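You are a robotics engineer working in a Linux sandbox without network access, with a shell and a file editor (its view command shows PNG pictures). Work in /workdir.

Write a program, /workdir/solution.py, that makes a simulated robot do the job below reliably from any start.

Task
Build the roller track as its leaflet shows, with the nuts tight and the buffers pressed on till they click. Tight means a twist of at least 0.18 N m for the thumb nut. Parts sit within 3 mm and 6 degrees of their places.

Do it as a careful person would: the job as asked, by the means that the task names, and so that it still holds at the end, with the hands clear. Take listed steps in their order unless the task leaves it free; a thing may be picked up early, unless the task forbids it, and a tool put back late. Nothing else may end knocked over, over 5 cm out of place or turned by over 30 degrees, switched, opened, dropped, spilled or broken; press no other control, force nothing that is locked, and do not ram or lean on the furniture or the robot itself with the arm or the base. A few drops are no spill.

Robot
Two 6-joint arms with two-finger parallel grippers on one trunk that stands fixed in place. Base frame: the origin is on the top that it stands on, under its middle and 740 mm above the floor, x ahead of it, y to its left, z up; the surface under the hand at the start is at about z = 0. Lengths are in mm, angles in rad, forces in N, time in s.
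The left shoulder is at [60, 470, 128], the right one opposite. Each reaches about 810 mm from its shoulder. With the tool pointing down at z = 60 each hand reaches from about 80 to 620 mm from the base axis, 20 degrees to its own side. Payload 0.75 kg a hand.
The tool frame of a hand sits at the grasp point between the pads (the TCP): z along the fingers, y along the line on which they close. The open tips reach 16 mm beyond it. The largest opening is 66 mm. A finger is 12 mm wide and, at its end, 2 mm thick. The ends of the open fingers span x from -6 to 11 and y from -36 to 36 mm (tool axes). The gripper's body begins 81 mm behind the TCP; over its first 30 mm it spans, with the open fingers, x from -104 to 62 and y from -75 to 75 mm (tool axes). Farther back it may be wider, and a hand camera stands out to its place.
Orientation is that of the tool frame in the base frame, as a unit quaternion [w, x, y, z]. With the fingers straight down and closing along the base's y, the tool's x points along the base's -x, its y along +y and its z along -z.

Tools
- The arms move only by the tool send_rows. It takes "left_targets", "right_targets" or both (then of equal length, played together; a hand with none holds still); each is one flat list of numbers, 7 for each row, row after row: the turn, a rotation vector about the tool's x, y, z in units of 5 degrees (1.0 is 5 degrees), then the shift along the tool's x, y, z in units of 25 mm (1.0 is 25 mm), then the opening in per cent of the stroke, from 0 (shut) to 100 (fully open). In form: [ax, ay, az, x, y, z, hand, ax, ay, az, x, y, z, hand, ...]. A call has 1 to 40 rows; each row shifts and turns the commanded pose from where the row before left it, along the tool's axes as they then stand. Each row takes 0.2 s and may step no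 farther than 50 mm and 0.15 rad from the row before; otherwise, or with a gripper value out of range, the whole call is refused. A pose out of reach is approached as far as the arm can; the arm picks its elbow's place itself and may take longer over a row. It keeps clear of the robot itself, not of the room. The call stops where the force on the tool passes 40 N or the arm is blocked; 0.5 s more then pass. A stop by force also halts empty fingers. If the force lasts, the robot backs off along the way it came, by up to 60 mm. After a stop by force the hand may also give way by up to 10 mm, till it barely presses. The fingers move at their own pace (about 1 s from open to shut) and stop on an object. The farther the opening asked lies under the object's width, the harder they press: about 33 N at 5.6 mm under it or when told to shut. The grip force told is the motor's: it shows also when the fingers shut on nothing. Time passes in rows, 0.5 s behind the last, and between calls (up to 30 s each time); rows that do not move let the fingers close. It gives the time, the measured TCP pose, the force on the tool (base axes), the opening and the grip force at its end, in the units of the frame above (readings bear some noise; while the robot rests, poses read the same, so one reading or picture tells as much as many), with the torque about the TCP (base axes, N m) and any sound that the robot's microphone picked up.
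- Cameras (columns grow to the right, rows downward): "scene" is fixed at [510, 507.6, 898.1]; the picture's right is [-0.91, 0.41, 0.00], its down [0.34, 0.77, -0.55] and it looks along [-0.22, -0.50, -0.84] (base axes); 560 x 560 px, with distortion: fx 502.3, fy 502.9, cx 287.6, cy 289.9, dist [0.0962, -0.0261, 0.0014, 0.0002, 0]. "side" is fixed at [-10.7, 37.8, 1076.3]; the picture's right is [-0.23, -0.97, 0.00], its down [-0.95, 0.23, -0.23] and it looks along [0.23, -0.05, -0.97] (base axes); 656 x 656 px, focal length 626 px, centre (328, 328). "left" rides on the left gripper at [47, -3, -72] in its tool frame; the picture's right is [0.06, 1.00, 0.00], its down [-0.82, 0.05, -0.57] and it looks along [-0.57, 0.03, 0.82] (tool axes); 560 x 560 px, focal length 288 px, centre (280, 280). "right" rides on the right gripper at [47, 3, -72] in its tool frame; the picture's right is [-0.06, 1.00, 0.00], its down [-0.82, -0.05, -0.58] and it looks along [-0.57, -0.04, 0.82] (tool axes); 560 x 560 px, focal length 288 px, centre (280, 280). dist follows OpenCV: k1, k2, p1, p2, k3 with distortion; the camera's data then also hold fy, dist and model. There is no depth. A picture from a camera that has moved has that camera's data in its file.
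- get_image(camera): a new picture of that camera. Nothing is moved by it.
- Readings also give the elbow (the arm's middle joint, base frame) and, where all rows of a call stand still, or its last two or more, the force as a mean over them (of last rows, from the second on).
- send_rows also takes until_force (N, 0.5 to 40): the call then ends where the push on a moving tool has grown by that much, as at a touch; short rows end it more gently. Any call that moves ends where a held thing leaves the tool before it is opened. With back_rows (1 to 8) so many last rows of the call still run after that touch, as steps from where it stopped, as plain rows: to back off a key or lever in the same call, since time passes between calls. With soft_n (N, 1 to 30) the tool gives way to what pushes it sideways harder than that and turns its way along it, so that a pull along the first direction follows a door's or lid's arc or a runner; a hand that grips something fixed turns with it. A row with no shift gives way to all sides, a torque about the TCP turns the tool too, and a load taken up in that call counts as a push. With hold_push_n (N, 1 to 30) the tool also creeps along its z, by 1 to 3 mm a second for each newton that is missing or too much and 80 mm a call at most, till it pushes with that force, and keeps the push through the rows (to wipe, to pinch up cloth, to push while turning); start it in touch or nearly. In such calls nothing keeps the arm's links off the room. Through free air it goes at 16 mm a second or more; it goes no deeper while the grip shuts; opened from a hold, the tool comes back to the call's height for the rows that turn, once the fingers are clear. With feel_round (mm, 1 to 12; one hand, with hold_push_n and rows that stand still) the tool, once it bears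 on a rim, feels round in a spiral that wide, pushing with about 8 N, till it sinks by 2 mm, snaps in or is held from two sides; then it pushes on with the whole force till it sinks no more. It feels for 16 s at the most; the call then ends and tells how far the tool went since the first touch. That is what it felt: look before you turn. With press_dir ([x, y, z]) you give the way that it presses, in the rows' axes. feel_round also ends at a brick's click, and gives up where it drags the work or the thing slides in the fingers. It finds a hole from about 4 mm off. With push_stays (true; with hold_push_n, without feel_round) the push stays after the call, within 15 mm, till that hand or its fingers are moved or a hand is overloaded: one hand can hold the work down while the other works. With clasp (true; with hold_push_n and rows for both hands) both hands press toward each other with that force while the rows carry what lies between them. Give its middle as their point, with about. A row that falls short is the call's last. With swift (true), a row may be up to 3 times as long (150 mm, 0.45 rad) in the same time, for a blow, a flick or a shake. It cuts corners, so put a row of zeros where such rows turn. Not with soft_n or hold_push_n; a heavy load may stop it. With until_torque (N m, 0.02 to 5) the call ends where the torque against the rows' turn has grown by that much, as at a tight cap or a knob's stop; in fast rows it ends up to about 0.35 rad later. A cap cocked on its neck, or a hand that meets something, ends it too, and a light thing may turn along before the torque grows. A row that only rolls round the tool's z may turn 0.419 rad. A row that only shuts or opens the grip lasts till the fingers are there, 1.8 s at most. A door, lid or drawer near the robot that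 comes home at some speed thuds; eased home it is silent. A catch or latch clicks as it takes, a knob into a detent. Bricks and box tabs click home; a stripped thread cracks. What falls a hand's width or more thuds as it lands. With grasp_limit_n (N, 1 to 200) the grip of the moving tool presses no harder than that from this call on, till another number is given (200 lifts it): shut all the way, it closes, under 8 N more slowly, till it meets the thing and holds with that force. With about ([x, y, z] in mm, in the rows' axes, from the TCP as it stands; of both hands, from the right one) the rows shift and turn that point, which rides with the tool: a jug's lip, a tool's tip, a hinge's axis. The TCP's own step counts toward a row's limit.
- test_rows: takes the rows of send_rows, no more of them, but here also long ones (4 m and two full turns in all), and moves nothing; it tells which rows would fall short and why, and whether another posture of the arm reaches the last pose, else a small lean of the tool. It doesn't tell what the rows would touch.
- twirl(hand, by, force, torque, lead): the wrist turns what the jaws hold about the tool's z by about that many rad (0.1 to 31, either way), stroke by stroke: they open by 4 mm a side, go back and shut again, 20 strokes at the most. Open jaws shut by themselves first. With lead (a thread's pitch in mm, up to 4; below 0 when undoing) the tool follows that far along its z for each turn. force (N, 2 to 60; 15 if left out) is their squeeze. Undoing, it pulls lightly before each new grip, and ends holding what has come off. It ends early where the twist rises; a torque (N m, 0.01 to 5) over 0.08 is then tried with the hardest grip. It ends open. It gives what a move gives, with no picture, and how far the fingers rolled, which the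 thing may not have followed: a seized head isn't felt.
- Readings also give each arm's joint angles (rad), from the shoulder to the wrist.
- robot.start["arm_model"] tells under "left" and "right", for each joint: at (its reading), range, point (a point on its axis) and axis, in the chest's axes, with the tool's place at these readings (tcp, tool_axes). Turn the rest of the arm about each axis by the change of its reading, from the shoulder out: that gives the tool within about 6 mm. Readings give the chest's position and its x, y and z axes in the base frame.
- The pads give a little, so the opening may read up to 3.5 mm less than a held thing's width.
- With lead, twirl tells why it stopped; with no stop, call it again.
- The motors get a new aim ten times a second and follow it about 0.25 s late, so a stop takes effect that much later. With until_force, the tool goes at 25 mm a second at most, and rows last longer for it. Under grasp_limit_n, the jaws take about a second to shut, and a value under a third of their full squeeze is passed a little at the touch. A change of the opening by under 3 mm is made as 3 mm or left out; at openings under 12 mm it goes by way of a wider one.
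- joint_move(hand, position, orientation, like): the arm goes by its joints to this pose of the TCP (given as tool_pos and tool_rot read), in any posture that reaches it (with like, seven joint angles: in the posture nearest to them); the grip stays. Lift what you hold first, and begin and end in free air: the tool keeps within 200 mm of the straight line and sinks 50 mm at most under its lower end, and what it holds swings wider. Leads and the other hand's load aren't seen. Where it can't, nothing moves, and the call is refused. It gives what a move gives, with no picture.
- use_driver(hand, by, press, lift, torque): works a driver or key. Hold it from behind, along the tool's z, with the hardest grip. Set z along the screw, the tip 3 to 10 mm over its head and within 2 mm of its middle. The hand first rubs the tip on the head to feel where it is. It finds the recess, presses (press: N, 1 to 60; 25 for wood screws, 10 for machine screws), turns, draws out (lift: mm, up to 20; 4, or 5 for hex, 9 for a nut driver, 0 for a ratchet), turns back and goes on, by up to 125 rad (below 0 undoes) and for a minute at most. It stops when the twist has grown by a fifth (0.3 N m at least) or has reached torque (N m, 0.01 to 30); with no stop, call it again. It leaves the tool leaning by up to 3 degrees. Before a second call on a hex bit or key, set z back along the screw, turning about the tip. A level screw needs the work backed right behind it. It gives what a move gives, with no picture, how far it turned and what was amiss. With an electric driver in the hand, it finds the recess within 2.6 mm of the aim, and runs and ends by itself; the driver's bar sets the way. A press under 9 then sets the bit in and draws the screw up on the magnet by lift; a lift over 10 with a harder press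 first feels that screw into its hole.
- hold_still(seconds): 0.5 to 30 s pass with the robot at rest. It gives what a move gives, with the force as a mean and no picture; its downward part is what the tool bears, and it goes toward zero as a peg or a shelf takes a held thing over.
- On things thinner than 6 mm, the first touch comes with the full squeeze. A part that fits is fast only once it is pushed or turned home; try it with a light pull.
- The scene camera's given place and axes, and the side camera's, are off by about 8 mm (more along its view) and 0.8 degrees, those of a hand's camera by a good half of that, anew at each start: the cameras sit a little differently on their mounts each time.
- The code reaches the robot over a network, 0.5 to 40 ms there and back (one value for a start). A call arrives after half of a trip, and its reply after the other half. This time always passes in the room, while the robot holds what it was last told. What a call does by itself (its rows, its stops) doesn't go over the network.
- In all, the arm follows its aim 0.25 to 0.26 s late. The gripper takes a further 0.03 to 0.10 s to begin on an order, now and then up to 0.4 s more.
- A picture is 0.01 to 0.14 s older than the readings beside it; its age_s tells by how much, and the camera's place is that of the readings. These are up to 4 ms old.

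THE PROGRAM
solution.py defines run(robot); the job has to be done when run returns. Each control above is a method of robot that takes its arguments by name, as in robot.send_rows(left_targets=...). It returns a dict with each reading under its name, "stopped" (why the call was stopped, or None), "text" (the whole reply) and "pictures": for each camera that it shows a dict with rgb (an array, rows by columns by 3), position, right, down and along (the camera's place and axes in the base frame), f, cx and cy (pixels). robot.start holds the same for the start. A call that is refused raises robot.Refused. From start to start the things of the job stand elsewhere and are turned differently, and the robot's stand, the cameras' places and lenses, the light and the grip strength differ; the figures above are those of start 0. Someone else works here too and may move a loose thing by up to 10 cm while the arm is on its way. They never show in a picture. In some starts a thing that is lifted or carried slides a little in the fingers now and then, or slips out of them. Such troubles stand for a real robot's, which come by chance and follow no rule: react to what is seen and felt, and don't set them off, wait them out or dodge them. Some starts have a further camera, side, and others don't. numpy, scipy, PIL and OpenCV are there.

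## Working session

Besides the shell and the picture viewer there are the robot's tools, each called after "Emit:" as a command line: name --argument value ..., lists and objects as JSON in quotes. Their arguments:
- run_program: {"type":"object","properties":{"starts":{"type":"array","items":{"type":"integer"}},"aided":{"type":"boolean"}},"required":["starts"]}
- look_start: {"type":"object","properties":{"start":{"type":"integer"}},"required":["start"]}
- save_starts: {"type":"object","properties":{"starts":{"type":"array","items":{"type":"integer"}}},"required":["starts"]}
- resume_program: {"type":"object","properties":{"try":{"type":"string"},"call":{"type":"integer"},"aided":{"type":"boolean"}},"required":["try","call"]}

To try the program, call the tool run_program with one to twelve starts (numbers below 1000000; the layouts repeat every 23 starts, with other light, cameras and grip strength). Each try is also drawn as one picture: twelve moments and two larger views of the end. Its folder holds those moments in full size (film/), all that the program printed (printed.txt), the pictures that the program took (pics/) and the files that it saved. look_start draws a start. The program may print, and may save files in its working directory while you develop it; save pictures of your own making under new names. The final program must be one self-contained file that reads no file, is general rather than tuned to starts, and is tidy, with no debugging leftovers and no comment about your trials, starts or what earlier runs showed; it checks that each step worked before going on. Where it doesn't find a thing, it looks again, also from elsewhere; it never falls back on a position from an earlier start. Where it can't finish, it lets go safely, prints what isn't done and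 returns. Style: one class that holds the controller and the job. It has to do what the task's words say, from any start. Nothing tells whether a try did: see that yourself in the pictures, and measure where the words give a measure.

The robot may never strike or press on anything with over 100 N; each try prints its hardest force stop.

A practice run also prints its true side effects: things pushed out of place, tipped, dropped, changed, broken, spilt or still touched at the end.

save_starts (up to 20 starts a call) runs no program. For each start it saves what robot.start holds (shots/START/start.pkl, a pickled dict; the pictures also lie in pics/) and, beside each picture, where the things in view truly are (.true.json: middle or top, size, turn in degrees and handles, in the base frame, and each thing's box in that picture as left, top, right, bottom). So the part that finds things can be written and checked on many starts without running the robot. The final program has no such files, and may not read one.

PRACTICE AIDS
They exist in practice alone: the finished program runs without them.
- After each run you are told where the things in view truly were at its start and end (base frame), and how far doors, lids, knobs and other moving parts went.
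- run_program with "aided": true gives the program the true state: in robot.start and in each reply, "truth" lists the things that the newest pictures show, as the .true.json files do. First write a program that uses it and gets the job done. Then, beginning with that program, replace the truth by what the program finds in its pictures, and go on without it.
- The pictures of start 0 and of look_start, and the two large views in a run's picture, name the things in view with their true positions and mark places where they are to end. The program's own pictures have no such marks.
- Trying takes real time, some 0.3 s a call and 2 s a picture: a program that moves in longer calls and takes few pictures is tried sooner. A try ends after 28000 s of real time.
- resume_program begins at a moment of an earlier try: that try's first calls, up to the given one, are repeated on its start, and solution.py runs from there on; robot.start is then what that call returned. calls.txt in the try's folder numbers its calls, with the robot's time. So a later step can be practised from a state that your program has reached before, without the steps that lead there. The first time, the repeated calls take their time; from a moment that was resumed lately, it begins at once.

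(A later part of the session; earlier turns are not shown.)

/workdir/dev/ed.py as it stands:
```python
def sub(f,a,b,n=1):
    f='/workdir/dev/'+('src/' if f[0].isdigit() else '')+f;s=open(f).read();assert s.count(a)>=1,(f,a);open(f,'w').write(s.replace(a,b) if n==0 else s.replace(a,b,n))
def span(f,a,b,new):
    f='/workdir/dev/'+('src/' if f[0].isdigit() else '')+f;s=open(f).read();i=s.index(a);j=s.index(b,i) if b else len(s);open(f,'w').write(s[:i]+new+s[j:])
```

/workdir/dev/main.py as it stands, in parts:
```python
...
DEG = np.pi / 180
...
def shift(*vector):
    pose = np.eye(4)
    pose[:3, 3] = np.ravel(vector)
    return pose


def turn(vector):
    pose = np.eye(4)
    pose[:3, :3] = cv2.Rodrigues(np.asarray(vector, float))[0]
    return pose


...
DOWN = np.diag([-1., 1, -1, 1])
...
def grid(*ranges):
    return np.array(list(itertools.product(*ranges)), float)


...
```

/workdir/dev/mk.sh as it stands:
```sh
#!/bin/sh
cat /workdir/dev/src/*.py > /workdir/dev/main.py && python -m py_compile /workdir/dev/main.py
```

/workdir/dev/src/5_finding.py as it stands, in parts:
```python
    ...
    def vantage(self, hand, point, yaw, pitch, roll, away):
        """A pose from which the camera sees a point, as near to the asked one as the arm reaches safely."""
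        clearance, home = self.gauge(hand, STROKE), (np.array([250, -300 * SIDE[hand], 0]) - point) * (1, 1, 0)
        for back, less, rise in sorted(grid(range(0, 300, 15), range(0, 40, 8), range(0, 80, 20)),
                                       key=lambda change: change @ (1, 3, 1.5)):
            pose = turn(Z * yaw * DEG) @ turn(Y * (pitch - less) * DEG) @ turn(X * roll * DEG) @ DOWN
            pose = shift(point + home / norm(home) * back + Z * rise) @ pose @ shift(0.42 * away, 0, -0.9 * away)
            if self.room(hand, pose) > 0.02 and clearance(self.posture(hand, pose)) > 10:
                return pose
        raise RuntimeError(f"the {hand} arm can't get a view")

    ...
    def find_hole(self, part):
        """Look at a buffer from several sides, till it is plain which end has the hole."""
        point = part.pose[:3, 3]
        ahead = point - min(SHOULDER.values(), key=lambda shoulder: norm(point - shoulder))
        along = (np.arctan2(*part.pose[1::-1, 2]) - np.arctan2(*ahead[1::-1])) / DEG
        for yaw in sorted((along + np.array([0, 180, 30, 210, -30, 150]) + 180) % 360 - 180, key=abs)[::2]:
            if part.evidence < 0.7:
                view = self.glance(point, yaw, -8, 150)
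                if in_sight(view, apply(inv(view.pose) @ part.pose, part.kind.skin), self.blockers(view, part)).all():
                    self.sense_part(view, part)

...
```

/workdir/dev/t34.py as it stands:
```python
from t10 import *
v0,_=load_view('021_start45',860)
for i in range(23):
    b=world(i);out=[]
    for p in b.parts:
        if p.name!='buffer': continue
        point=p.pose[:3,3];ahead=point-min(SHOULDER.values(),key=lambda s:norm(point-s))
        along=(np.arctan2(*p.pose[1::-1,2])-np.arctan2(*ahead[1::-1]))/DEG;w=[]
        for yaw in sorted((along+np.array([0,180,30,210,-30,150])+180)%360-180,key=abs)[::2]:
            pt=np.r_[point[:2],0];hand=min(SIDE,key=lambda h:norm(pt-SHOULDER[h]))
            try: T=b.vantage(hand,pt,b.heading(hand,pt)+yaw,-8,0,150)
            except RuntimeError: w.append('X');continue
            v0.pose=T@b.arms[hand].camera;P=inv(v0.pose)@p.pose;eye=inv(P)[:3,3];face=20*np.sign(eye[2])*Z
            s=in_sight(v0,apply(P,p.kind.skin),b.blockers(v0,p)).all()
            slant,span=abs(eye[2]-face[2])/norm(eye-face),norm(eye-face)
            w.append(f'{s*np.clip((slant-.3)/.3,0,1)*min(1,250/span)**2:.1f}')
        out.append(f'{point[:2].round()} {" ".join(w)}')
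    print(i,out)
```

```bash
cd /workdir/dev; export OMP_NUM_THREADS=1; python - <<'E'
from ed import *
span('5_finding.py','''        for back, less, rise in sorted(''','''            pose = shift(point + home''','''        changes = grid(range(0, 300, 15), range(0, 40, 8), range(0, 80, 20), range(-150, 151, 50))
        for back, less, rise, swing in changes[np.argsort(abs(changes) @ (1, 3, 1.5, 2), kind="stable")]:
            pose = turn(Z * (yaw + swing) * DEG) @ turn(Y * (pitch - less) * DEG) @ turn(X * roll * DEG) @ DOWN
''')
sub('5_finding.py','''        for yaw in sorted((along + np.array([0, 180, 30, 210, -30, 150]) + 180) % 360 - 180, key=abs)[::2]:
''','''        yaws = sorted((along + np.array([0, 180, 30, 210, -30, 150]) + 180) % 360 - 180, key=abs)
        for yaw in yaws[::2] + yaws[1::2]:
''')
E
sh mk.sh; sed -i 's/key=abs)\[::2\]/key=abs)/' t34.py; time python t34.py; (python t10.py 0 1 2 3 4 5 6 7 8 9 10 11 > /tmp/p1.txt 2>&1 &  python t10.py 12 13 14 15 16 17 18 19 20 21 22 > /tmp/p2.txt 2>&1; wait) ; cat /tmp/p1.txt /tmp/p2.txt
```

```text
0 ['[  49. -158.] 0.5 0.6 0.9 0.9 0.6 0.2', '[137.  22.] 0.5 0.0 0.8 0.2 0.6 0.1']
1 ['[ 365. -146.] 0.5 0.9 0.6 0.6 0.9 0.5', '[ 483. -266.] 0.5 0.9 0.6 0.6 0.7 0.0']
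2 ['[  57. -118.] 0.5 0.9 0.6 0.0 0.0 0.0', '[ 267. -286.] 0.7 0.9 0.5 0.5 0.9 0.6']
3 ['[ 122. -136.] 0.5 0.9 0.6 0.4 0.9 0.0', '[ 250. -463.] 0.0 0.1 0.0 0.6 0.9 0.0']
4 ['[ 419. -523.] 0.6 0.9 0.3 0.0 0.3 0.0', '[ 498. -406.] 0.7 1.0 0.5 0.5 0.9 0.6']
5 ['[ 213. -285.] 0.9 0.6 0.9 0.9 0.6 0.5', '[ 350. -365.] 0.7 0.9 0.5 0.5 1.0 0.0']
6 ['[ 335. -562.] 0.0 0.0 0.0 0.6 0.9 0.7', '[ 530. -392.] 0.5 0.9 0.5 0.5 0.7 0.7']
7 ['[ 100. -220.] 0.7 0.9 0.6 0.6 0.9 0.5', '[ 242. -328.] 0.0 0.1 1.0 0.6 0.9 0.9']
8 ['[ 188. -377.] 0.7 1.0 1.0 1.0 0.6 0.5', '[ 320. -339.] 0.7 0.9 0.5 0.5 0.9 0.6']
9 ['[  73. -323.] 1.0 0.4 1.0 0.6 0.9 0.2', '[ 456. -347.] 0.9 0.5 0.6 0.6 0.5 0.0']
10 ['[ 163. -244.] 1.0 0.5 0.9 0.9 0.5 0.6', '[ 460. -381.] 0.5 0.6 0.9 1.0 0.6 0.0']
11 ['[ 491. -520.] 0.6 1.0 0.5 0.0 0.3 0.0', '[ 516. -270.] 0.5 0.9 0.6 0.2 0.1 0.0']
12 ['[  96. -333.] 1.0 1.0 0.9 0.9 0.9 0.5', '[ 228. -320.] 0.0 0.0 0.0 0.6 0.7 0.0']
13 ['[ 220. -482.] 0.0 0.0 0.0 0.6 0.9 0.0', '[ 314. -330.] 0.7 0.9 0.6 0.6 0.9 0.5']
14 ['[119. -15.] 0.5 0.0 0.9 0.0 0.6 0.0', '[ 525. -286.] 0.6 0.9 0.5 0.1 0.1 0.0']
15 ['[ 182. -569.] 0.0 0.0 0.4 0.6 0.9 0.0', '[ 448. -490.] 0.9 0.5 0.5 0.5 0.6 0.0']
16 ['[  34. -165.] 0.0 0.7 0.5 0.5 0.3 0.0', '[ 195. -481.] 0.0 0.0 1.0 0.0 1.0 0.5']
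17 ['[ 254. -483.] 1.0 0.0 1.0 0.4 0.9 0.1', '[ 571. -520.] 0.9 0.5 0.9 0.0 0.0 0.0']
18 ['[ 128. -289.] 0.0 0.3 1.0 0.6 0.9 0.0', '[ 557. -492.] 0.9 0.6 0.5 0.0 0.0 0.0']
19 ['[ 184. -386.] 0.0 0.3 1.0 0.5 0.9 0.7', '[ 620. -321.] 0.5 0.9 0.7 0.0 0.0 0.0']
20 ['[  54. -277.] 1.0 1.0 0.9 0.9 0.6 0.5', '[ 298. -449.] 0.7 0.1 0.6 0.6 0.9 0.6']
21 ['[ 199. -394.] 0.0 0.0 0.0 0.5 0.6 0.0', '[ 236. -283.] 0.7 0.9 0.5 0.5 0.9 0.6']
22 ['[ 155. -217.] 0.0 0.0 0.5 0.5 0.9 0.6', '[ 537. -320.] 0.5 0.9 0.6 0.6 0.7 0.4']
0 st:l1.5 st:l1.4 st:l1.0 st:l1.1 br:l5.7r1.2 br:l1.0 bu:r4.6 bu:l9.2l5.1 st:r0.4 ra:r1.7 ra:r2.2 th:r1.5 th:r1.0 th:r5.2l1.0 th:r5.3l1.1 fl:r0.4 43
1 st:l1.8 st:l1.3 st:l1.0 st:l1.1 br:l5.3r1.1 br:l1.1 bu:r4.6 bu:r9.8r5.7 st:r0.8 ra:r1.2 ra:r2.3 th:r7.2r1.2 th:r5.8r1.0 th:r3.5 th:r3.2 fl:r0.5 33
2 st:l1.5 st:l1.2 st:l0.9 st:l1.2 br:l5.1r1.0 br:l1.0 bu:l11.3r5.1 bu:r8.5 st:r0.5 ra:r1.2 ra:r1.6 th:r1.1 th:r0.9 th:r1.3 th:r5.4l1.1 fl:r0.4 37
3 st:l1.8 st:l1.4 st:l1.0 st:l1.1 br:l5.5r1.0 br:l1.0 bu:r8.0 bu:r4.7 st:r0.5 ra:r2.5 ra:r1.6 th:r0.9 th:r1.4 th:r5.2l1.0 th:r5.2l1.1 fl:r0.4 30
4 st:l1.4 st:l1.3 st:l1.0 st:l1.1 br:l4.6 br:l1.0 bu:r9.6r5.1 bu:r9.9r5.2 st:r0.5 ra:r2.6 ra:r1.6 th:r1.0 th:r0.9 th:r5.3l1.0 th:r5.2l0.9 fl:r0.4 52
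5 st:l2.3 st:l1.5 st:l1.0 st:l1.1 br:l1.7 br:l0.9 bu:r9.2l4.7 bu:r4.7 st:r2.3 ra:r1.6 ra:l2.2 th:r7.0r1.3 th:r1.8 th:r1.0 th:r5.9l1.4 fl:r4.0 40
6 st:l1.7 st:l1.2 st:l0.9 st:l1.3 br:l5.1r1.0 br:l1.0 bu:r11.5r5.2 bu:r8.2 st:r0.5 ra:r2.5 ra:r1.4 th:r6.4r0.9 th:r5.7r1.0 th:r5.4l1.0 th:r1.9 fl:r0.4 40
7 st:l2.2 st:l1.6 st:l1.1 st:l1.1 br:l5.7r1.0 br:l1.1 bu:r4.5 bu:r9.5r4.8 st:r0.5 ra:r1.4 ra:r1.9 th:r0.9 th:r1.2 th:r1.2 th:r5.2l1.0 fl:r0.4 41
8 st:l1.9 st:l1.4 st:l1.0 st:l1.1 br:l5.5r1.0 br:l1.3 bu:r9.5 bu:r10.0r5.7 st:r0.6 ra:r1.5 ra:r1.5 th:r0.9 th:r1.0 th:l1.2 th:r1.0 fl:r0.4 36
9 st:l1.2 st:l1.1 st:l0.9 st:l1.2 br:l5.1r1.0 br:l0.9 bu:r4.7 bu:r8.2 st:r0.6 ra:r1.2 ra:r1.2 th:r6.0r1.1 th:r1.2 th:r5.9l1.3 th:r5.9l1.3 fl:r0.8 27
10 st:l1.7 st:l1.4 st:l1.0 st:l1.2 br:l1.9 br:l1.0 bu:r4.5 bu:r9.6r4.7 st:r0.4 ra:l1.1 ra:l2.3 th:r5.4r1.0 th:r1.2 th:r5.2l1.1 th:r5.1l1.0 fl:r0.4 49
11 st:l2.4 st:l1.6 st:l1.0 st:l1.1 br:l1.8 br:l0.9 bu:r9.2l5.2 bu:NONE(s0,e45)@[ 516. -270.]>[192.  87.] st:r7.4^l0.8 ra:r1.3 ra:r1.6 th:r2.6 th:r1.1 th:NONE(s0,e2)@[ 621. -255.]>[238.  19.] th:NONE(s0,e2)@[ 621. -255.]>[82. 19.] fl:r9.4^l0.5 33
12 st:l2.3 st:l1.6 st:l1.0 st:l1.1 br:l1.8 br:l0.8 bu:r16.5l4.8 bu:r9.3l4.8 st:r7.5^l1.5 ra:r1.2 ra:r1.3 th:r3.1 th:r1.3 th:r5.3l1.0 th:r1.3 fl:r1.3 41
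13 st:l2.0 st:l1.5 st:l1.0 st:l1.2 br:l5.7r1.0 br:l1.6 bu:r10.9r5.0 bu:r4.6 st:r0.5 ra:r1.2 ra:r1.2 th:r1.1 th:r1.4 th:r2.2 th:r6.6l1.9 fl:r0.4 29
14 st:l1.4 st:l1.2 st:l0.9 st:l1.1 br:l5.3r1.1 br:l1.0 bu:l9.2r4.8 bu:NONE(s0,e41)@[ 525. -286.]>[ 231. -161.] st:r0.5 ra:r1.7 ra:r1.3 th:r6.1r0.9 th:r1.1 th:r5.4l0.9 th:r5.4l1.0 fl:r0.4 37
15 st:l2.1 st:l1.4 st:l1.0 st:l1.1 br:l5.9r1.2 br:l1.6 bu:NONE(s0,e28)@[ 182. -569.]>[ 176. -265.] bu:r5.2 st:r1.1 ra:r1.2 ra:r1.1 th:r6.3r1.3 th:r1.0 th:r1.8 th:r1.0 fl:r1.0 18
16 st:l1.7 st:l1.3 st:l0.9 st:l1.1 br:l5.2r1.1 br:l1.1 bu:r8.2 bu:r20.3r8.5 st:r0.6 ra:r1.2 ra:r1.1 th:r1.4 th:r1.1 th:r5.2l1.0 th:r1.2 fl:r0.4 33
17 st:l2.1 st:l1.6 st:l1.0 st:l1.1 br:l5.9r1.1 br:l1.7 bu:r10.8r5.2 bu:r15.4r9.2 st:r0.8 ra:r1.1 ra:r1.2 th:r1.0 th:r1.9 th:r1.8 th:r2.6 fl:r0.5 31
18 st:l1.9 st:l1.4 st:l1.1 st:l1.1 br:l5.8r1.1 br:l1.0 bu:r11.6r5.4 bu:r5.8 st:r0.6 ra:r1.2 ra:l2.9 th:r3.4 th:r1.1 th:r5.3l1.1 th:r1.8 fl:r0.4 32
19 st:l1.7 st:l1.4 st:l1.0 st:l1.1 br:l5.9r1.1 br:l1.0 bu:r13.2r5.9 bu:r10.8r5.9 st:r0.5 ra:r1.7 ra:r1.8 th:r0.9 th:r1.2 th:r5.1l1.0 th:r5.2l1.1 fl:r0.4 51
20 st:l1.9 st:l1.5 st:l1.1 st:l1.1 br:l5.6r1.1 br:l1.1 bu:r4.8 bu:r8.1 st:r0.6 ra:r1.2 ra:r1.6 th:r1.0 th:r3.2 th:r1.2 th:r5.4l1.1 fl:r0.4 28
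21 st:l1.7 st:l1.4 st:l1.1 st:l1.1 br:l5.4r1.1 br:l1.0 bu:r4.9 bu:r4.6 st:r0.5 ra:l1.7 ra:l2.3 th:r0.9 th:r1.0 th:r5.2l1.1 th:r5.1l1.0 fl:r0.4 33
22 st:l1.7 st:l1.3 st:l0.9 st:l1.1 br:l5.2r1.0 br:l1.1 bu:r8.5 bu:r4.6 st:r0.5 ra:r5.6 ra:r1.7 th:r0.9 th:r1.0 th:r5.3l1.1 th:r1.6 fl:r0.4 30
real	0m3.122s
user	0m3.037s
sys	0m0.084s
```

```bash
cd /workdir/dev; ls; wc -l src/*.py main.py; cat resume.json
```

```text
__pycache__
an1.py
an2.py
an3.py
an4.py
ba.py
ba0.py
ck
core0.py
ctl.py
ed.py
exp1.py
exp2.py
fing.pkl
fing0.py
fing1.py
fit1.pkl
fit2.pkl
fit3.pkl
frame0.py
g1.py
g2.py
g3.py
g4.py
g5.py
g6.py
g7.py
g8.py
geo.py
harness.py
kin.py
log.txt
main.py
mk.sh
mont.py
par1.pkl
par2.pkl
resume.json
show.py
src
t1.py
t10.py
t11.py
t12.py
t13.py
t14.py
t15.py
t16.py
t17.py
t18.py
t19.py
t2.py
t20.py
t21.py
t22.py
t23.py
t3.py
t30.py
t31.py
t32.py
t33.py
t34.py
t4.py
t5.py
t6.py
t7.py
t8.py
t9.py
truthlib.py
util.py
vis.py
wrapper.py
zoom.py
   195 src/1_geometry.py
   275 src/2_shapes.py
   244 src/3_vision.py
   248 src/4_motion.py
   289 src/5_finding.py
    96 src/6_planning.py
   383 src/7_job.py
     3 src/9_end.py
  1733 main.py
  3466 total
[]
```

```bash
cd /workdir/dev; cat src/1_geometry.py src/2_shapes.py
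```

```text
"""Build the roller track in the leaflet's order: rollers, buffers, stop plate, rails, thumb nuts, flag.

The arms are first calibrated on pictures of the track's frame. Each part is then found by its colour, measured by
fitting its edges, carried by whichever arm reaches (with a stop on the way where one grip won't do), set in and
checked in a new picture. Lengths are in mm and angles in rad; a pose is a 4 x 4 matrix.
"""
import contextlib
import functools
import itertools
from types import SimpleNamespace as Record

import cv2
import numpy as np
from numpy.linalg import inv, norm
from scipy.spatial.distance import cdist
from scipy.spatial.transform import Rotation

X, Y, Z = np.eye(3)
DEG = np.pi / 180


# ------------------------------------------------------------------------------------------------ rigid motions

def shift(*vector):
    pose = np.eye(4)
    pose[:3, 3] = np.ravel(vector)
    return pose


def turn(vector):
    pose = np.eye(4)
    pose[:3, :3] = cv2.Rodrigues(np.asarray(vector, float))[0]
    return pose


def twist(six):
    """The pose for a shift and a rotation vector."""
    return shift(six[:3]) @ turn(six[3:])


def untwist(pose):
    return np.r_[pose[:3, 3], Rotation.from_matrix(pose[:3, :3]).as_rotvec()]


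def apply(pose, points):
    return np.asarray(points, float) @ pose[:3, :3].T + pose[:3, 3]


def adjoint(pose):
    """Carries a small twist from a pose's own axes into those of its parent."""
    out = np.kron(np.eye(2), pose[:3, :3])
    out[:3, 3:] = np.cross(pose[:3, 3], pose[:3, :3].T).T
    return out


def spread(sigmas, axes):
    """The covariance of a twist whose six standard deviations are given along other axes."""
    carry = adjoint(axes)
    return carry @ np.diag(np.square(sigmas)) @ carry.T


def facing(pose):
    """A pose's rotation alone."""
    return shift(-pose[:3, 3]) @ pose


def upright(pose):
    """The pose on the table with the same place and heading."""
    return shift(*pose[:2, 3], 0) @ turn(Z * np.arctan2(pose[1, 0], pose[0, 0]))


def offset(one, other):
    """How far two poses are apart, counting a degree as a millimetre."""
    return norm(untwist(inv(one) @ other) * (1, 1, 1, 57, 57, 57))


def between(start, end, share):
    return shift((end[:3, 3] - start[:3, 3]) * share) @ start @ turn(untwist(inv(start) @ end)[3:] * share)


# ------------------------------------------------------------------------------------------------------ the arms

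DOWN = np.diag([-1., 1, -1, 1])
SIDE = {"left": -1, "right": 1}
OTHER = {"left": "right", "right": "left"}
SHOULDER = {"left": np.array([60., 470, 128]), "right": np.array([60., -470, 128])}
UPPER_ARM, FOREARM, HAND = np.array([59.5, 0, 300]), 300., 199.7
JOINT_LOW = np.array([-2.9, -0.44, 0.55, -2.9, 0.25, -2.97])
JOINT_HIGH = np.array([2.9, 1.17, 2.95, 2.9, 2.13, 2.97])
RAISED, TUCKED = np.array([-0.05, 1.55, 0, 1.65]), np.array([-0.35, 1.7, 0, 1.8])    # joints 2 to 5, hand high up
PLAY = np.array([2.8, 18, 7.5, 2, 3.5, 3]) * 1e-3      # how far friction lets each joint trail its aim
SAG = np.array([0, -2, -1, 0, 0, 0]) * 1e-3            # the middle of that play
HIGH = SAG - PLAY * (0, 0.7, 0.7, 0, 0, 0)             # a lead under which the arm trails above its way, not below
LAST_JOINT = np.eye(6)[5]
STROKE = 66.
PAD = np.array([4., 0, 8])                             # the middle of the pads, in the tool's axes
CAMERA = {"left": shift(50.5, -2, -78) @ turn(np.array([-28, -26.5, 83.5]) * DEG),
          "right": shift(51.5, 3, -77.5) @ turn(np.array([-26.8, -28.8, 90.5]) * DEG)}


def chain(hand, joints):
    """The tool's pose at these joint angles, with each joint's axis and a point on it."""
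    side = SIDE[hand]
    pose, axes, points = shift(SHOULDER[hand]), [], []
    for axis, angle, link in zip((side * Z, Y, Y, side * Z, Y, side * Z), joints,
                                 (0 * Z, UPPER_ARM, FOREARM * Z, 0 * Z, 0 * Z, HAND * Z)):
        axes.append(pose[:3, :3] @ axis)
        points.append(pose[:3, 3])
        pose = pose @ turn(axis * angle) @ shift(link)
    return pose, np.array(axes), np.array(points)


def forward(hand, joints):
    return chain(hand, joints)[0]


def jacobian(hand, joints, point=(0, 0, 0)):
    pose, axes, points = chain(hand, joints)
    return np.vstack([np.cross(axes, apply(pose, point) - points).T, axes.T])


def inverse(hand, pose):
    """The joint angles for a pose, elbow up; out of reach the arm comes out stretched."""
    side, upper = SIDE[hand], norm(UPPER_ARM)
    wrist = pose[:3, 3] - pose[:3, 2] * HAND - SHOULDER[hand]
    heading, kink = np.arctan2(wrist[1], wrist[0]), np.arctan2(UPPER_ARM[0], UPPER_ARM[2])
    bend = np.arccos(min(1, max(-1, (wrist @ wrist - upper ** 2 - FOREARM ** 2) / (2 * upper * FOREARM))))
    lean = (np.arctan2(np.hypot(*wrist[:2]), wrist[2])
            - np.arctan2(FOREARM * np.sin(bend), upper + FOREARM * np.cos(bend)))
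    rest = turn(-Y * (lean + bend)) @ turn(-Z * heading) @ pose
    return np.array([side * heading, lean - kink, bend + kink, side * np.arctan2(rest[1, 2], rest[0, 2]),
                     np.arctan2(np.hypot(*rest[:2, 2]), rest[2, 2]), side * np.arctan2(rest[2, 1], -rest[2, 0])])


def joint_room(joints):
    """How far the joints are from the nearest end of their working range."""
    return min((joints - JOINT_LOW).min(), (JOINT_HIGH - joints).min())


@functools.lru_cache(None)
def gripper_balls(gap):
    """Balls (x, y, z, radius) in the tool's axes that cover the gripper; those of its body include a margin."""
    balls = []
    for z in (16, 12, 8, 3, -3, -10, -18, -27, -37, -46, -55, -64):
        back, front, inner, outer = (np.interp(-z, (-16, 37, 52, 73), ends) for ends in
                                     ((-1.5, -22, -29, -23), (9, 20, 27, 25), (0, 5.5, 7, 7), (2.4, 25, 31, 32)))
        balls += [(x, side * (gap / 2 + y), z, (16 - z) / 20) for side in (1, -1) for y in (inner, outer)
                  for x in np.linspace(back, front, 3 if z > -5 else 5)]
    balls += [(x, y, -87, 20) for x in (-18, 14) for y in np.linspace(-60, 60, 7)]
    balls += [(55, 0, -85, 16), (36, 0, -86, 10), (-50, 0, -122, 18), (-12, 0, -120, 36), (-10, 0, -160, 45)]
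    balls += [(x, y, z, 20) for x, z in ((-78, -118), (-100, -106), (-104, -122)) for y in (-14, 14)]
    return np.array(balls + [(0, 0, -HAND, 48)])


def finger_outline(gap):
    """Sharp edges of the two fingers, by which a hand's camera finds its own place."""
    lines = []
    for side in (1, -1):
        front, back, root, low, high = (np.array((x, side * (gap / 2 + y), z)) for x, y, z in (
            (9, -0.05, 15.5), (-1.43, -0.1, 15.97), (-26.14, 6.82, -51.7), (8.54, 2.26, 14.8), (19.03, 24.84, -37)))
        lines += [(front, back, 8), (back, root, 40),
                  (low + (high - low) * 0.03, low + (high - low) * (0.9 if gap > 45 else 0.7), 30)]
    return solid(lines)


def finger_hulls(gap):
    """Corners of convex pieces that hide what lies behind the fingers."""
    blade = [(9, 0, 16), (-1.5, 0, 16), (9, 2.4, 16), (-1.5, 2.4, 16),
             (-27, 6.8, -52), (-27, 30, -52), (19.5, 25, -37), (18.5, 5.5, -37)]
    root = [(x, y, z) for x, z in ((19, -37), (25, -42), (28, -52), (24, -78), (-22, -78), (-26, -55))
            for y in (6.5, 33)]
    return [(np.array(piece) + Y * gap / 2) * (1, side, 1) for piece in (blade, root) for side in (1, -1)]


def apart(balls, others):
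    """The least distance between two sets of balls."""
    return (cdist(balls[:, :3], others[:, :3]) - balls[:, 3:] - others[:, 3]).min()


def sweep(start, end):
    """Postures from one to another, all joints turning evenly, about a centimetre apart."""
    return np.linspace(start, end, int(norm((end - start) * (550, 550, 400, 200, 200, 150)) / 10) + 2)


def paced(hand, postures):
    """The postures of a leg at which rows end: gently at both ends, and within a row's limits."""
    poses = [forward(hand, joints) for joints in postures]
    steps = [untwist(inv(one) @ two) for one, two in zip(poses, poses[1:])]
    rows = np.cumsum([0] + [max(norm(step[:3]) / 40, norm(step[3:]) / 0.135, 1e-6) for step in steps])
    if rows[-1] < 0.01:
        return []
    marks = np.cumsum([0.5] + [1] * int(rows[-1]) + [0.5, 0.2])
    return np.transpose([np.interp(marks / marks[-1] * rows[-1], rows, angles) for angles in np.transpose(postures)])


# -------------------------------------------------------------------------------------------------------- shapes

def solid(lines=(), rings=(), boxes=(), drums=(), fillet=None):
    """A shape: edges to look for in pictures, and the boxes and drums that it fills.

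    A line is (from, to, points), a ring (axis, middle, radius, points), a box two opposite corners and a drum
    (axis, middle, radius, half length, points on each line of its outline). An axis is 0, 1 or 2.
    A fillet (height and radius of its middle line, own radius, points) rounds the top of a drum about z.
    """
    points, ways = [np.zeros((0, 3))], [np.zeros((0, 3))]
    for start, end, count in lines:
        way = np.subtract(end, start)
        points.append(start + np.outer(np.arange(1, count + 1) / (count + 1), way))
        ways.append(np.tile(way / norm(way), (count, 1)))
    for axis, middle, radius, count in rings:
        angles, plane = np.arange(count) * 2 * np.pi / count, np.delete(np.eye(3), axis, 0)
        points.append(middle + radius * np.c_[np.cos(angles), np.sin(angles)] @ plane)
        ways.append(np.c_[-np.sin(angles), np.cos(angles)] @ plane)
    boxes = np.sort(np.reshape(boxes, (-1, 2, 3)).astype(float), 1)
    corners = [*boxes.reshape(-1, 3), np.zeros(3)]
    for axis, middle, radius, half, _ in drums:
        size = np.where(np.arange(3) == axis, half, radius)
        corners += [middle - size, middle + size]
    return Record(points=np.vstack(points), ways=np.vstack(ways), boxes=boxes, drums=drums, fillet=fillet,
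                  low=np.min(corners, 0), high=np.max(corners, 0))


def joined(pieces):
    """One shape made of posed shapes that are turned by right angles only."""
    drums = [(int(abs(pose[:3, axis]).argmax()), apply(pose, middle), *rest)
             for shape, pose in pieces for axis, middle, *rest in shape.drums]
    whole = solid(boxes=np.vstack([apply(pose, shape.boxes) for shape, pose in pieces]), drums=drums)
    whole.points = np.vstack([apply(pose, shape.points) for shape, pose in pieces])
    whole.ways = np.vstack([shape.ways @ pose[:3, :3].T for shape, pose in pieces])
    return whole


def grown(shape, by):
    return solid(boxes=shape.boxes + [[-by], [by]],
                 drums=[(axis, middle, radius + by, half + by, 0) for axis, middle, radius, half, _ in shape.drums])


def box_lines(low, high, counts):
    """The twelve edges of a box, with so many points on those along x, y and z."""
    lines = []
    for corner in itertools.product(*zip(low, high)):
        lines += [(corner, np.where(np.arange(3) == axis, high, corner), counts[axis])
                  for axis in range(3) if corner[axis] == low[axis]]
    return lines


def distance(shape, points, far=90.):
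    """How far points (in the shape's axes) lie outside it; values above far are lower bounds."""
    def outside(excess):
        return norm(np.maximum(excess, 0), axis=-1) + np.minimum(excess.max(-1), 0)

    out = outside(np.maximum(shape.low - points, points - shape.high))
    near = out < far
    if near.any():
        points = points[near]
        gaps = [outside(np.maximum(shape.boxes[:, :1] - points, points - shape.boxes[:, 1:]))]
        for axis, middle, radius, half, _ in shape.drums:
            local = points - middle
            gaps.append(outside(np.c_[norm(np.delete(local, axis, 1), axis=1) - radius, abs(local[:, axis]) - half]))
        out[near] = np.vstack(gaps).min(0)
    return out


def hidden(shape, points, eye, grow):
    """Which points the shape, grown by so much, hides from the eye."""
    rays = eye - points
    rays[abs(rays) < 1e-9] = 1e-9
    first = (shape.boxes[:, 0] - grow - points[:, None]) / rays[:, None]
    last = (shape.boxes[:, 1] + grow - points[:, None]) / rays[:, None]
    out = (np.minimum(first, last).max(2).clip(0) < np.maximum(first, last).min(2).clip(None, 1)).any(1)
    for axis, middle, radius, half, _ in shape.drums:
        local = points - middle
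        across, way = np.delete(local, axis, 1), np.delete(rays, axis, 1)
        length = (way ** 2).sum(1)
        nearest = -(across * way).sum(1) / length
        chord = np.sqrt((nearest ** 2 - ((across ** 2).sum(1) - (radius + grow) ** 2) / length).clip(0))
        ends = np.sort([(end * (half + grow) - local[:, axis]) / rays[:, axis] for end in (-1, 1)], 0)
        out |= np.maximum(ends[0], nearest - chord).clip(0) < np.minimum(ends[1], nearest + chord).clip(None, 1)
    return out


# The frame's axes: x toward the buffer end, the flag's socket at +y, z up from the table.
FRAME_TOP = 49.8
NOTCHES = 86.6 - 46.04 * np.arange(6)
BRAKE_NOTCHES = (0, 3)
STUDS = [(x, y) for y in (78, -78) for x in (63.57, -120.56)]
PINS = [(131.63, 32), (131.63, -32)]
PLATE_SLOT = 154.69
SOCKET = ((117.5, 72.4, FRAME_TOP), (137.85, 85.8, 71.6))


def frame_shape():
    end, top = 168.5, FRAME_TOP
    lines, rings, boxes, drums = box_lines(*SOCKET, (4, 4, 4)), [], [SOCKET], []
    cuts = [(x, 5.7, 4.37, 39.2) for x in NOTCHES[::-1]] + [(PLATE_SLOT, 4.7, 3.24, 16.5)]
    for side in (1, -1):
        inner, joint, outer = side * 65, side * 76, side * 87
        lines += [((-end, y, z), (end, y, z), count) for y, z, count in ((outer, top, 60), (outer, 0, 12))]
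        for x in (end, -end):
            lines += [((x, outer, top), (x, inner, top), 8)] + [((x, y, 0), (x, y, top), 5) for y in (inner, outer)]
        boxes.append(((-end, joint, 0), (end, outer, top)))
        x = -end
        for middle, mouth, half, floor in cuts:
            lines += [((x, inner, top), (middle - mouth, inner, top), 8),
                      ((middle - half, inner, floor), (middle + half, inner, floor), 2)]
            for wall in (-1, 1):
                lines += [((middle + wall * mouth, inner, top), (middle + wall * mouth, joint, top), 3),
                          ((middle + wall * half, inner, floor), (middle + wall * half, inner, top - 3), 2)]
            boxes += [((x, inner, 0), (middle - mouth, joint, top)),
                      ((middle - mouth, inner, 0), (middle + mouth, joint, floor))]
            x = middle + mouth
        lines.append(((x, inner, top), (end, inner, top), 2))
        boxes.append(((x, inner, 0), (end, joint, top)))
    for places, foot, tip, radius in ((STUDS, top, 76, 2.97), (PINS, 31.4, 47.9, 2.85)):
        drums += [(2, (x, y, (foot + tip - 1.5) / 2), 3.92, (tip - 1.5 - foot) / 2, 6) for x, y in places]
        rings += [(2, (x, y, tip), radius, 10) for x, y in places]
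    for near, far, height in ((148.5, 114.9, 31.4), (16.3, -23.3, 19.5), (-123.8, -163.4, 19.5)):
        boxes.append(((near, -65, 0), (far, 65, height)))
        lines += [((x, -65, height), (x, 65, height), 25) for x in (near, far)]
        lines += [((near, y, height), (far, y, height), 8) for y in (-65, 65)]
    return solid(lines, rings, boxes, drums)


def roller_shape():
    rings = [(0, side * x * X, radius, count) for side in (1, -1)
             for x, radius, count in ((59.4, 13.8, 24), (62.9, 12.3, 16))]
    return solid(rings=rings, drums=[(0, 0 * X, 14, 59.4, 20), (0, 0 * X, 12.3, 62.9, 0), (0, 0 * X, 4, 74.5, 0)])


def rail_shape():
    box = (-136, -11, -9), (136, 11, 9)
    return solid(box_lines(*box, (30, 6, 3)), [(2, (x, 0, 9), 4.5, 12) for x in (-92.07, 92.07)], [box])


def plate_shape():
    lines = [((-71, y, z), (71, y, z), 20) for y in (-3, 3) for z in (-39, 39)]
    lines += [((x, y, -35), (x, y, 35), 12) for y in (-3, 3) for x in (-75, 75)]
    return solid(lines, boxes=[((-75, -3, -39), (75, 3, 39))])


def flag_shape():
    head, stem = ((-23, -2.5, 16), (23, 2.5, 60)), ((-6, -2.5, -60), (6, 2.5, 16))
    return solid(box_lines(*head, (10, 1, 8)) + box_lines(*stem, (2, 0, 12)), boxes=[head, stem])


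def nut_shape():
    return solid(rings=[(2, 9 * Z, 13.07, 24), (2, -5 * Z, 13.07, 16), (2, 9 * Z, 4.25, 20)],
                 drums=[(2, 2 * Z, 13.07, 7, 3), (2, 0 * Z, 8, 9, 0)])


def buffer_shape():
    return solid(rings=[(2, -19.9 * Z, 10.7, 32)], drums=[(2, -1.7 * Z, 10.7, 18.2, 10), (2, 0 * Z, 7.3, 19.9, 0)],
                 fillet=(16.5, 7.3, 3.4, 40))


def grid(*ranges):
    return np.array(list(itertools.product(*ranges)), float)


def spins(axis, count):
    return [turn(axis * 2 * np.pi * k / count) for k in range(count)]


def roller_kind(colour, count):
    return Record(
        shape=roller_shape(), colour=colour, count=count, width=28, play=9, lift=26, depth=11, loose=0, leeway=2.5,
        skin=grid(range(-50, 51, 10), [0], [0]),
        balls=np.r_[grid(range(-50, 51, 10), [0], [0], [14]), grid((-70, 70), [0], [0], [4])],
        alike=[flip @ spin for flip in spins(Z, 2) for spin in spins(X, 48)],
        holds=[(0, 0, 4, 7, 0)], tilts=(0, 12, 24),
        rests=[(np.eye(4), 22, (120, 28), (22,))], falls=[(np.eye(4), 14, (120, 28), (14,))])


# For each kind of part, in axes at its middle:
#   width, play  what the fingers close on, and how much wider they open to go round it
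#   lift, depth  how far above its place it is free to travel, and how far it goes into its place
#   loose        how far above its place it rests till it is pressed or screwed on
#   leeway       how far from its place it may seem in a picture when it is there
#   skin, balls  points that show its colour, and balls that cover it
#   alike        turns that leave it looking the same
#   holds, tilts which point (x, z) may be held at which point (x, z) of the tool at what cost, and at what angles
#   rests        how it may lie: turn, height, size of its outline from above, heights at which it fills that outline
KINDS = {
    "steel roller": roller_kind("grey", 4),
    "brake roller": roller_kind("orange", 2),
    "buffer": Record(
        shape=buffer_shape(), colour="black", count=2, width=22, play=10, lift=30, depth=16.5, loose=5, leeway=2.5,
        skin=grid([-4, 4], [-4, 4], [-14, 0, 14]), balls=grid([0], [0], (-9, 0, 9), [12]),
        alike=spins(Z, 24), holds=[(0, 7, 4, 10, 0), (0, 0, 4, 13, 1.5)], tilts=(0, 15, 30, 38, 45, 52, 60, 75, 90, 105, 120),
        rests=[(turn(Y * 90 * DEG), 11, (40, 22), (11,))], falls=[(np.eye(4), 20, (22, 22), (4, 36))]),
    "stop plate": Record(
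        shape=plate_shape(), colour="red", count=1, width=6, play=16, lift=48, depth=33.5, loose=0, leeway=2.5,
        skin=grid(range(-66, 67, 12), [0], (-10, 10, 30)), balls=grid(range(-70, 71, 14), [0], range(-35, 36, 14), [4]),
        alike=spins(Z, 2), holds=[(0, 26, 4, 8, 0), (-30, 28, 4, 8, 0.6), (30, 28, 4, 8, 0.6)], tilts=(0, 15, 30, 42),
        rests=[(np.eye(4), 45, (150, 6), (30, 80))], falls=[]),
    "rail": Record(
        shape=rail_shape(), colour="yellow", count=2, width=22, play=11, lift=40, depth=26.2, loose=0, leeway=5,
        skin=grid(range(-130, 131, 20), (-6, 6), [8]), balls=grid(range(-126, 127, 14), [0], [2], [11]),
        alike=spins(Z, 2), holds=[(0, 3, 4, 8, 0), (0, 4, 4, 10, 0.5)], tilts=(0, 10, 20, 30, 40),
        rests=[(np.eye(4), 9, (272, 22), (2, 17))], falls=[]),
    "thumb nut": Record(
        shape=nut_shape(), colour="yellow", count=4, width=26.5, play=11, lift=24, depth=8.7, loose=6.8, leeway=3,
        skin=grid((-7, 7), (-7, 7), (3, 8)), balls=grid([0], [0], [4], [13]),
        alike=spins(Z, 24), holds=[(0, 3.5, 1.5, 8, 0)], tilts=(0, 12, 24, 36),
        rests=[(np.eye(4), 9, (26, 26), (6, 17))], falls=[]),
    "flag": Record(
        shape=flag_shape(), colour="blue", count=1, width=5, play=16, lift=36, depth=21.8, loose=0, leeway=2.5,
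        skin=grid(range(-18, 19, 6), [0], [59]),
        balls=np.r_[grid((-18, 0, 18), [0], (21, 38, 55), [6]), grid([0], [0], range(-54, 15, 10), [6])],
        alike=spins(Z, 2), holds=[(0, 40, 4, 8, 0), (0, 2, 4, 8, 0.3)], tilts=(0, 15, 30, 45, 55),
        rests=[(np.eye(4), 66, (46, 5), (86, 122))], falls=[]),
}
FRAME = frame_shape()
ROLLER_SIDES = solid(drums=[(*drum[:4], drum[4] // 2) for drum in roller_shape().drums])
ACROSS = turn(Z * 90 * DEG)
SLOTS = [shift(x, 0, 43.2) @ ACROSS for x in NOTCHES]
STEPS = {"steel roller": [slot for number, slot in enumerate(SLOTS) if number not in BRAKE_NOTCHES],
         "brake roller": [SLOTS[number] for number in BRAKE_NOTCHES],
         "buffer": [shift(*pin, 51.4) for pin in PINS],
         "stop plate": [shift(PLATE_SLOT, 0, 55.5) @ ACROSS],
         "rail": [shift(-28.5, y, 58.8) for y in (78, -78)],
         "thumb nut": [shift(*stud, 76.8) for stud in STUDS],
         "flag": [shift(127.7, 79.1, 109.8)]}
LEAFLET = solid(box_lines((0, -215, 0), (1, 215, 305), (0, 40, 30)), boxes=[((0, -215, 0), (4, 215, 305))])
LEAFLET_LEAN = turn(Y * 28.6 * DEG)
TRAY = solid(boxes=[((-81, -135, 0), (81, 135, 6)), ((65, -135, 0), (81, 135, 26)), ((-65, -135, 0), (-81, 135, 26))])
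HOLDERS = {"stop plate": solid(boxes=[((-50, -28, -45), (50, 28, -23)), ((-90, -28, -45), (90, 28, -39))]),
           "flag": solid(boxes=[((-13, -9.5, -66), (13, 9.5, -40)), ((-20, -28, -66), (20, 28, -60))])}
ROBOT = solid(drums=[(2, (0, 0, 30), 48, 30, 0), (2, (-8, 0, 130), 32, 130, 0), (2, (-25, 0, 400), 35, 200, 0)]
              + [(2, (60, y, half), radius, half, 0) for y in (470, -470) for radius, half in ((111, 6), (70, 60))])


STANDOFF = shift(0, 0, -60)      # from a grip back to where the hand looks at the part
NUDGES = [(0, 0), (0, 0), (1.3, 0), (-1.3, 0), (0, 1.3), (0, -1.3)]
LOOKOUTS = np.array([(440, 70), (420, 290), (240, 270), (120, -60), (130, -230), (290, -250), (450, -80), (480, -260),
                     (620, -400), (460, -430), (290, -430)], float)
RUNNING_GRIP, HARD_GRIP = 12, 200      # N; the first lets the fingers slip before a thread can come to harm
TIGHT = 0.28                     # N m at the wrist: the 0.18 that are asked for, the joint's friction and a margin
NUT_HOLD = shift(0, 0, 11.5) @ DOWN     # a nut's pose in the tool's axes while it is turned
RAIL_CANTS = (0, 8, -8, 15, -15)       # degrees by which the fingers may roll a rail that lies close to something
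END_OVER = turn(Y * np.pi)
STOPOVER = 3.                    # what changing hands or grips costs in a plan


def new_part(name, pose):
    """A part lies at a pose, or in a seat of the frame, or is in a hand with a grip, or is lost."""
    return Record(name=name, kind=KINDS[name], pose=pose, seat=None, hand=None, grip=None, lost=False, done=False,
                  holder=(HOLDERS[name], pose) if name in HOLDERS else None, mishaps=0, evidence=0.)


def carried(pose, balls):
    return np.c_[apply(pose, balls[:, :3]), balls[:, 3]]


@functools.lru_cache(None)
def grips(name):
    """The ways to hold a kind of part: its pose in the tool's axes, and a cost."""
    kind, found = KINDS[name], []
    body = gripper_balls(0)[gripper_balls(0)[:, 2] < -70]
    tilts = sorted({way * tilt for tilt in kind.tilts for way in (1, -1)})
    for (x, z, pad_x, pad_z, cost), tilt in itertools.product(kind.holds, tilts):
        grip = shift(pad_x, 0, pad_z) @ DOWN @ turn(Y * tilt * DEG) @ shift(-x, 0, -z)
        if apart(body, carried(grip, kind.balls)) > 0:
            found.append((grip, cost))
    return found


def walls(right, ahead):
    return solid(boxes=[((-500, right - 200, 0), (1000, right, 900)), ((ahead, -900, 0), (ahead + 200, 900, 900))])
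```

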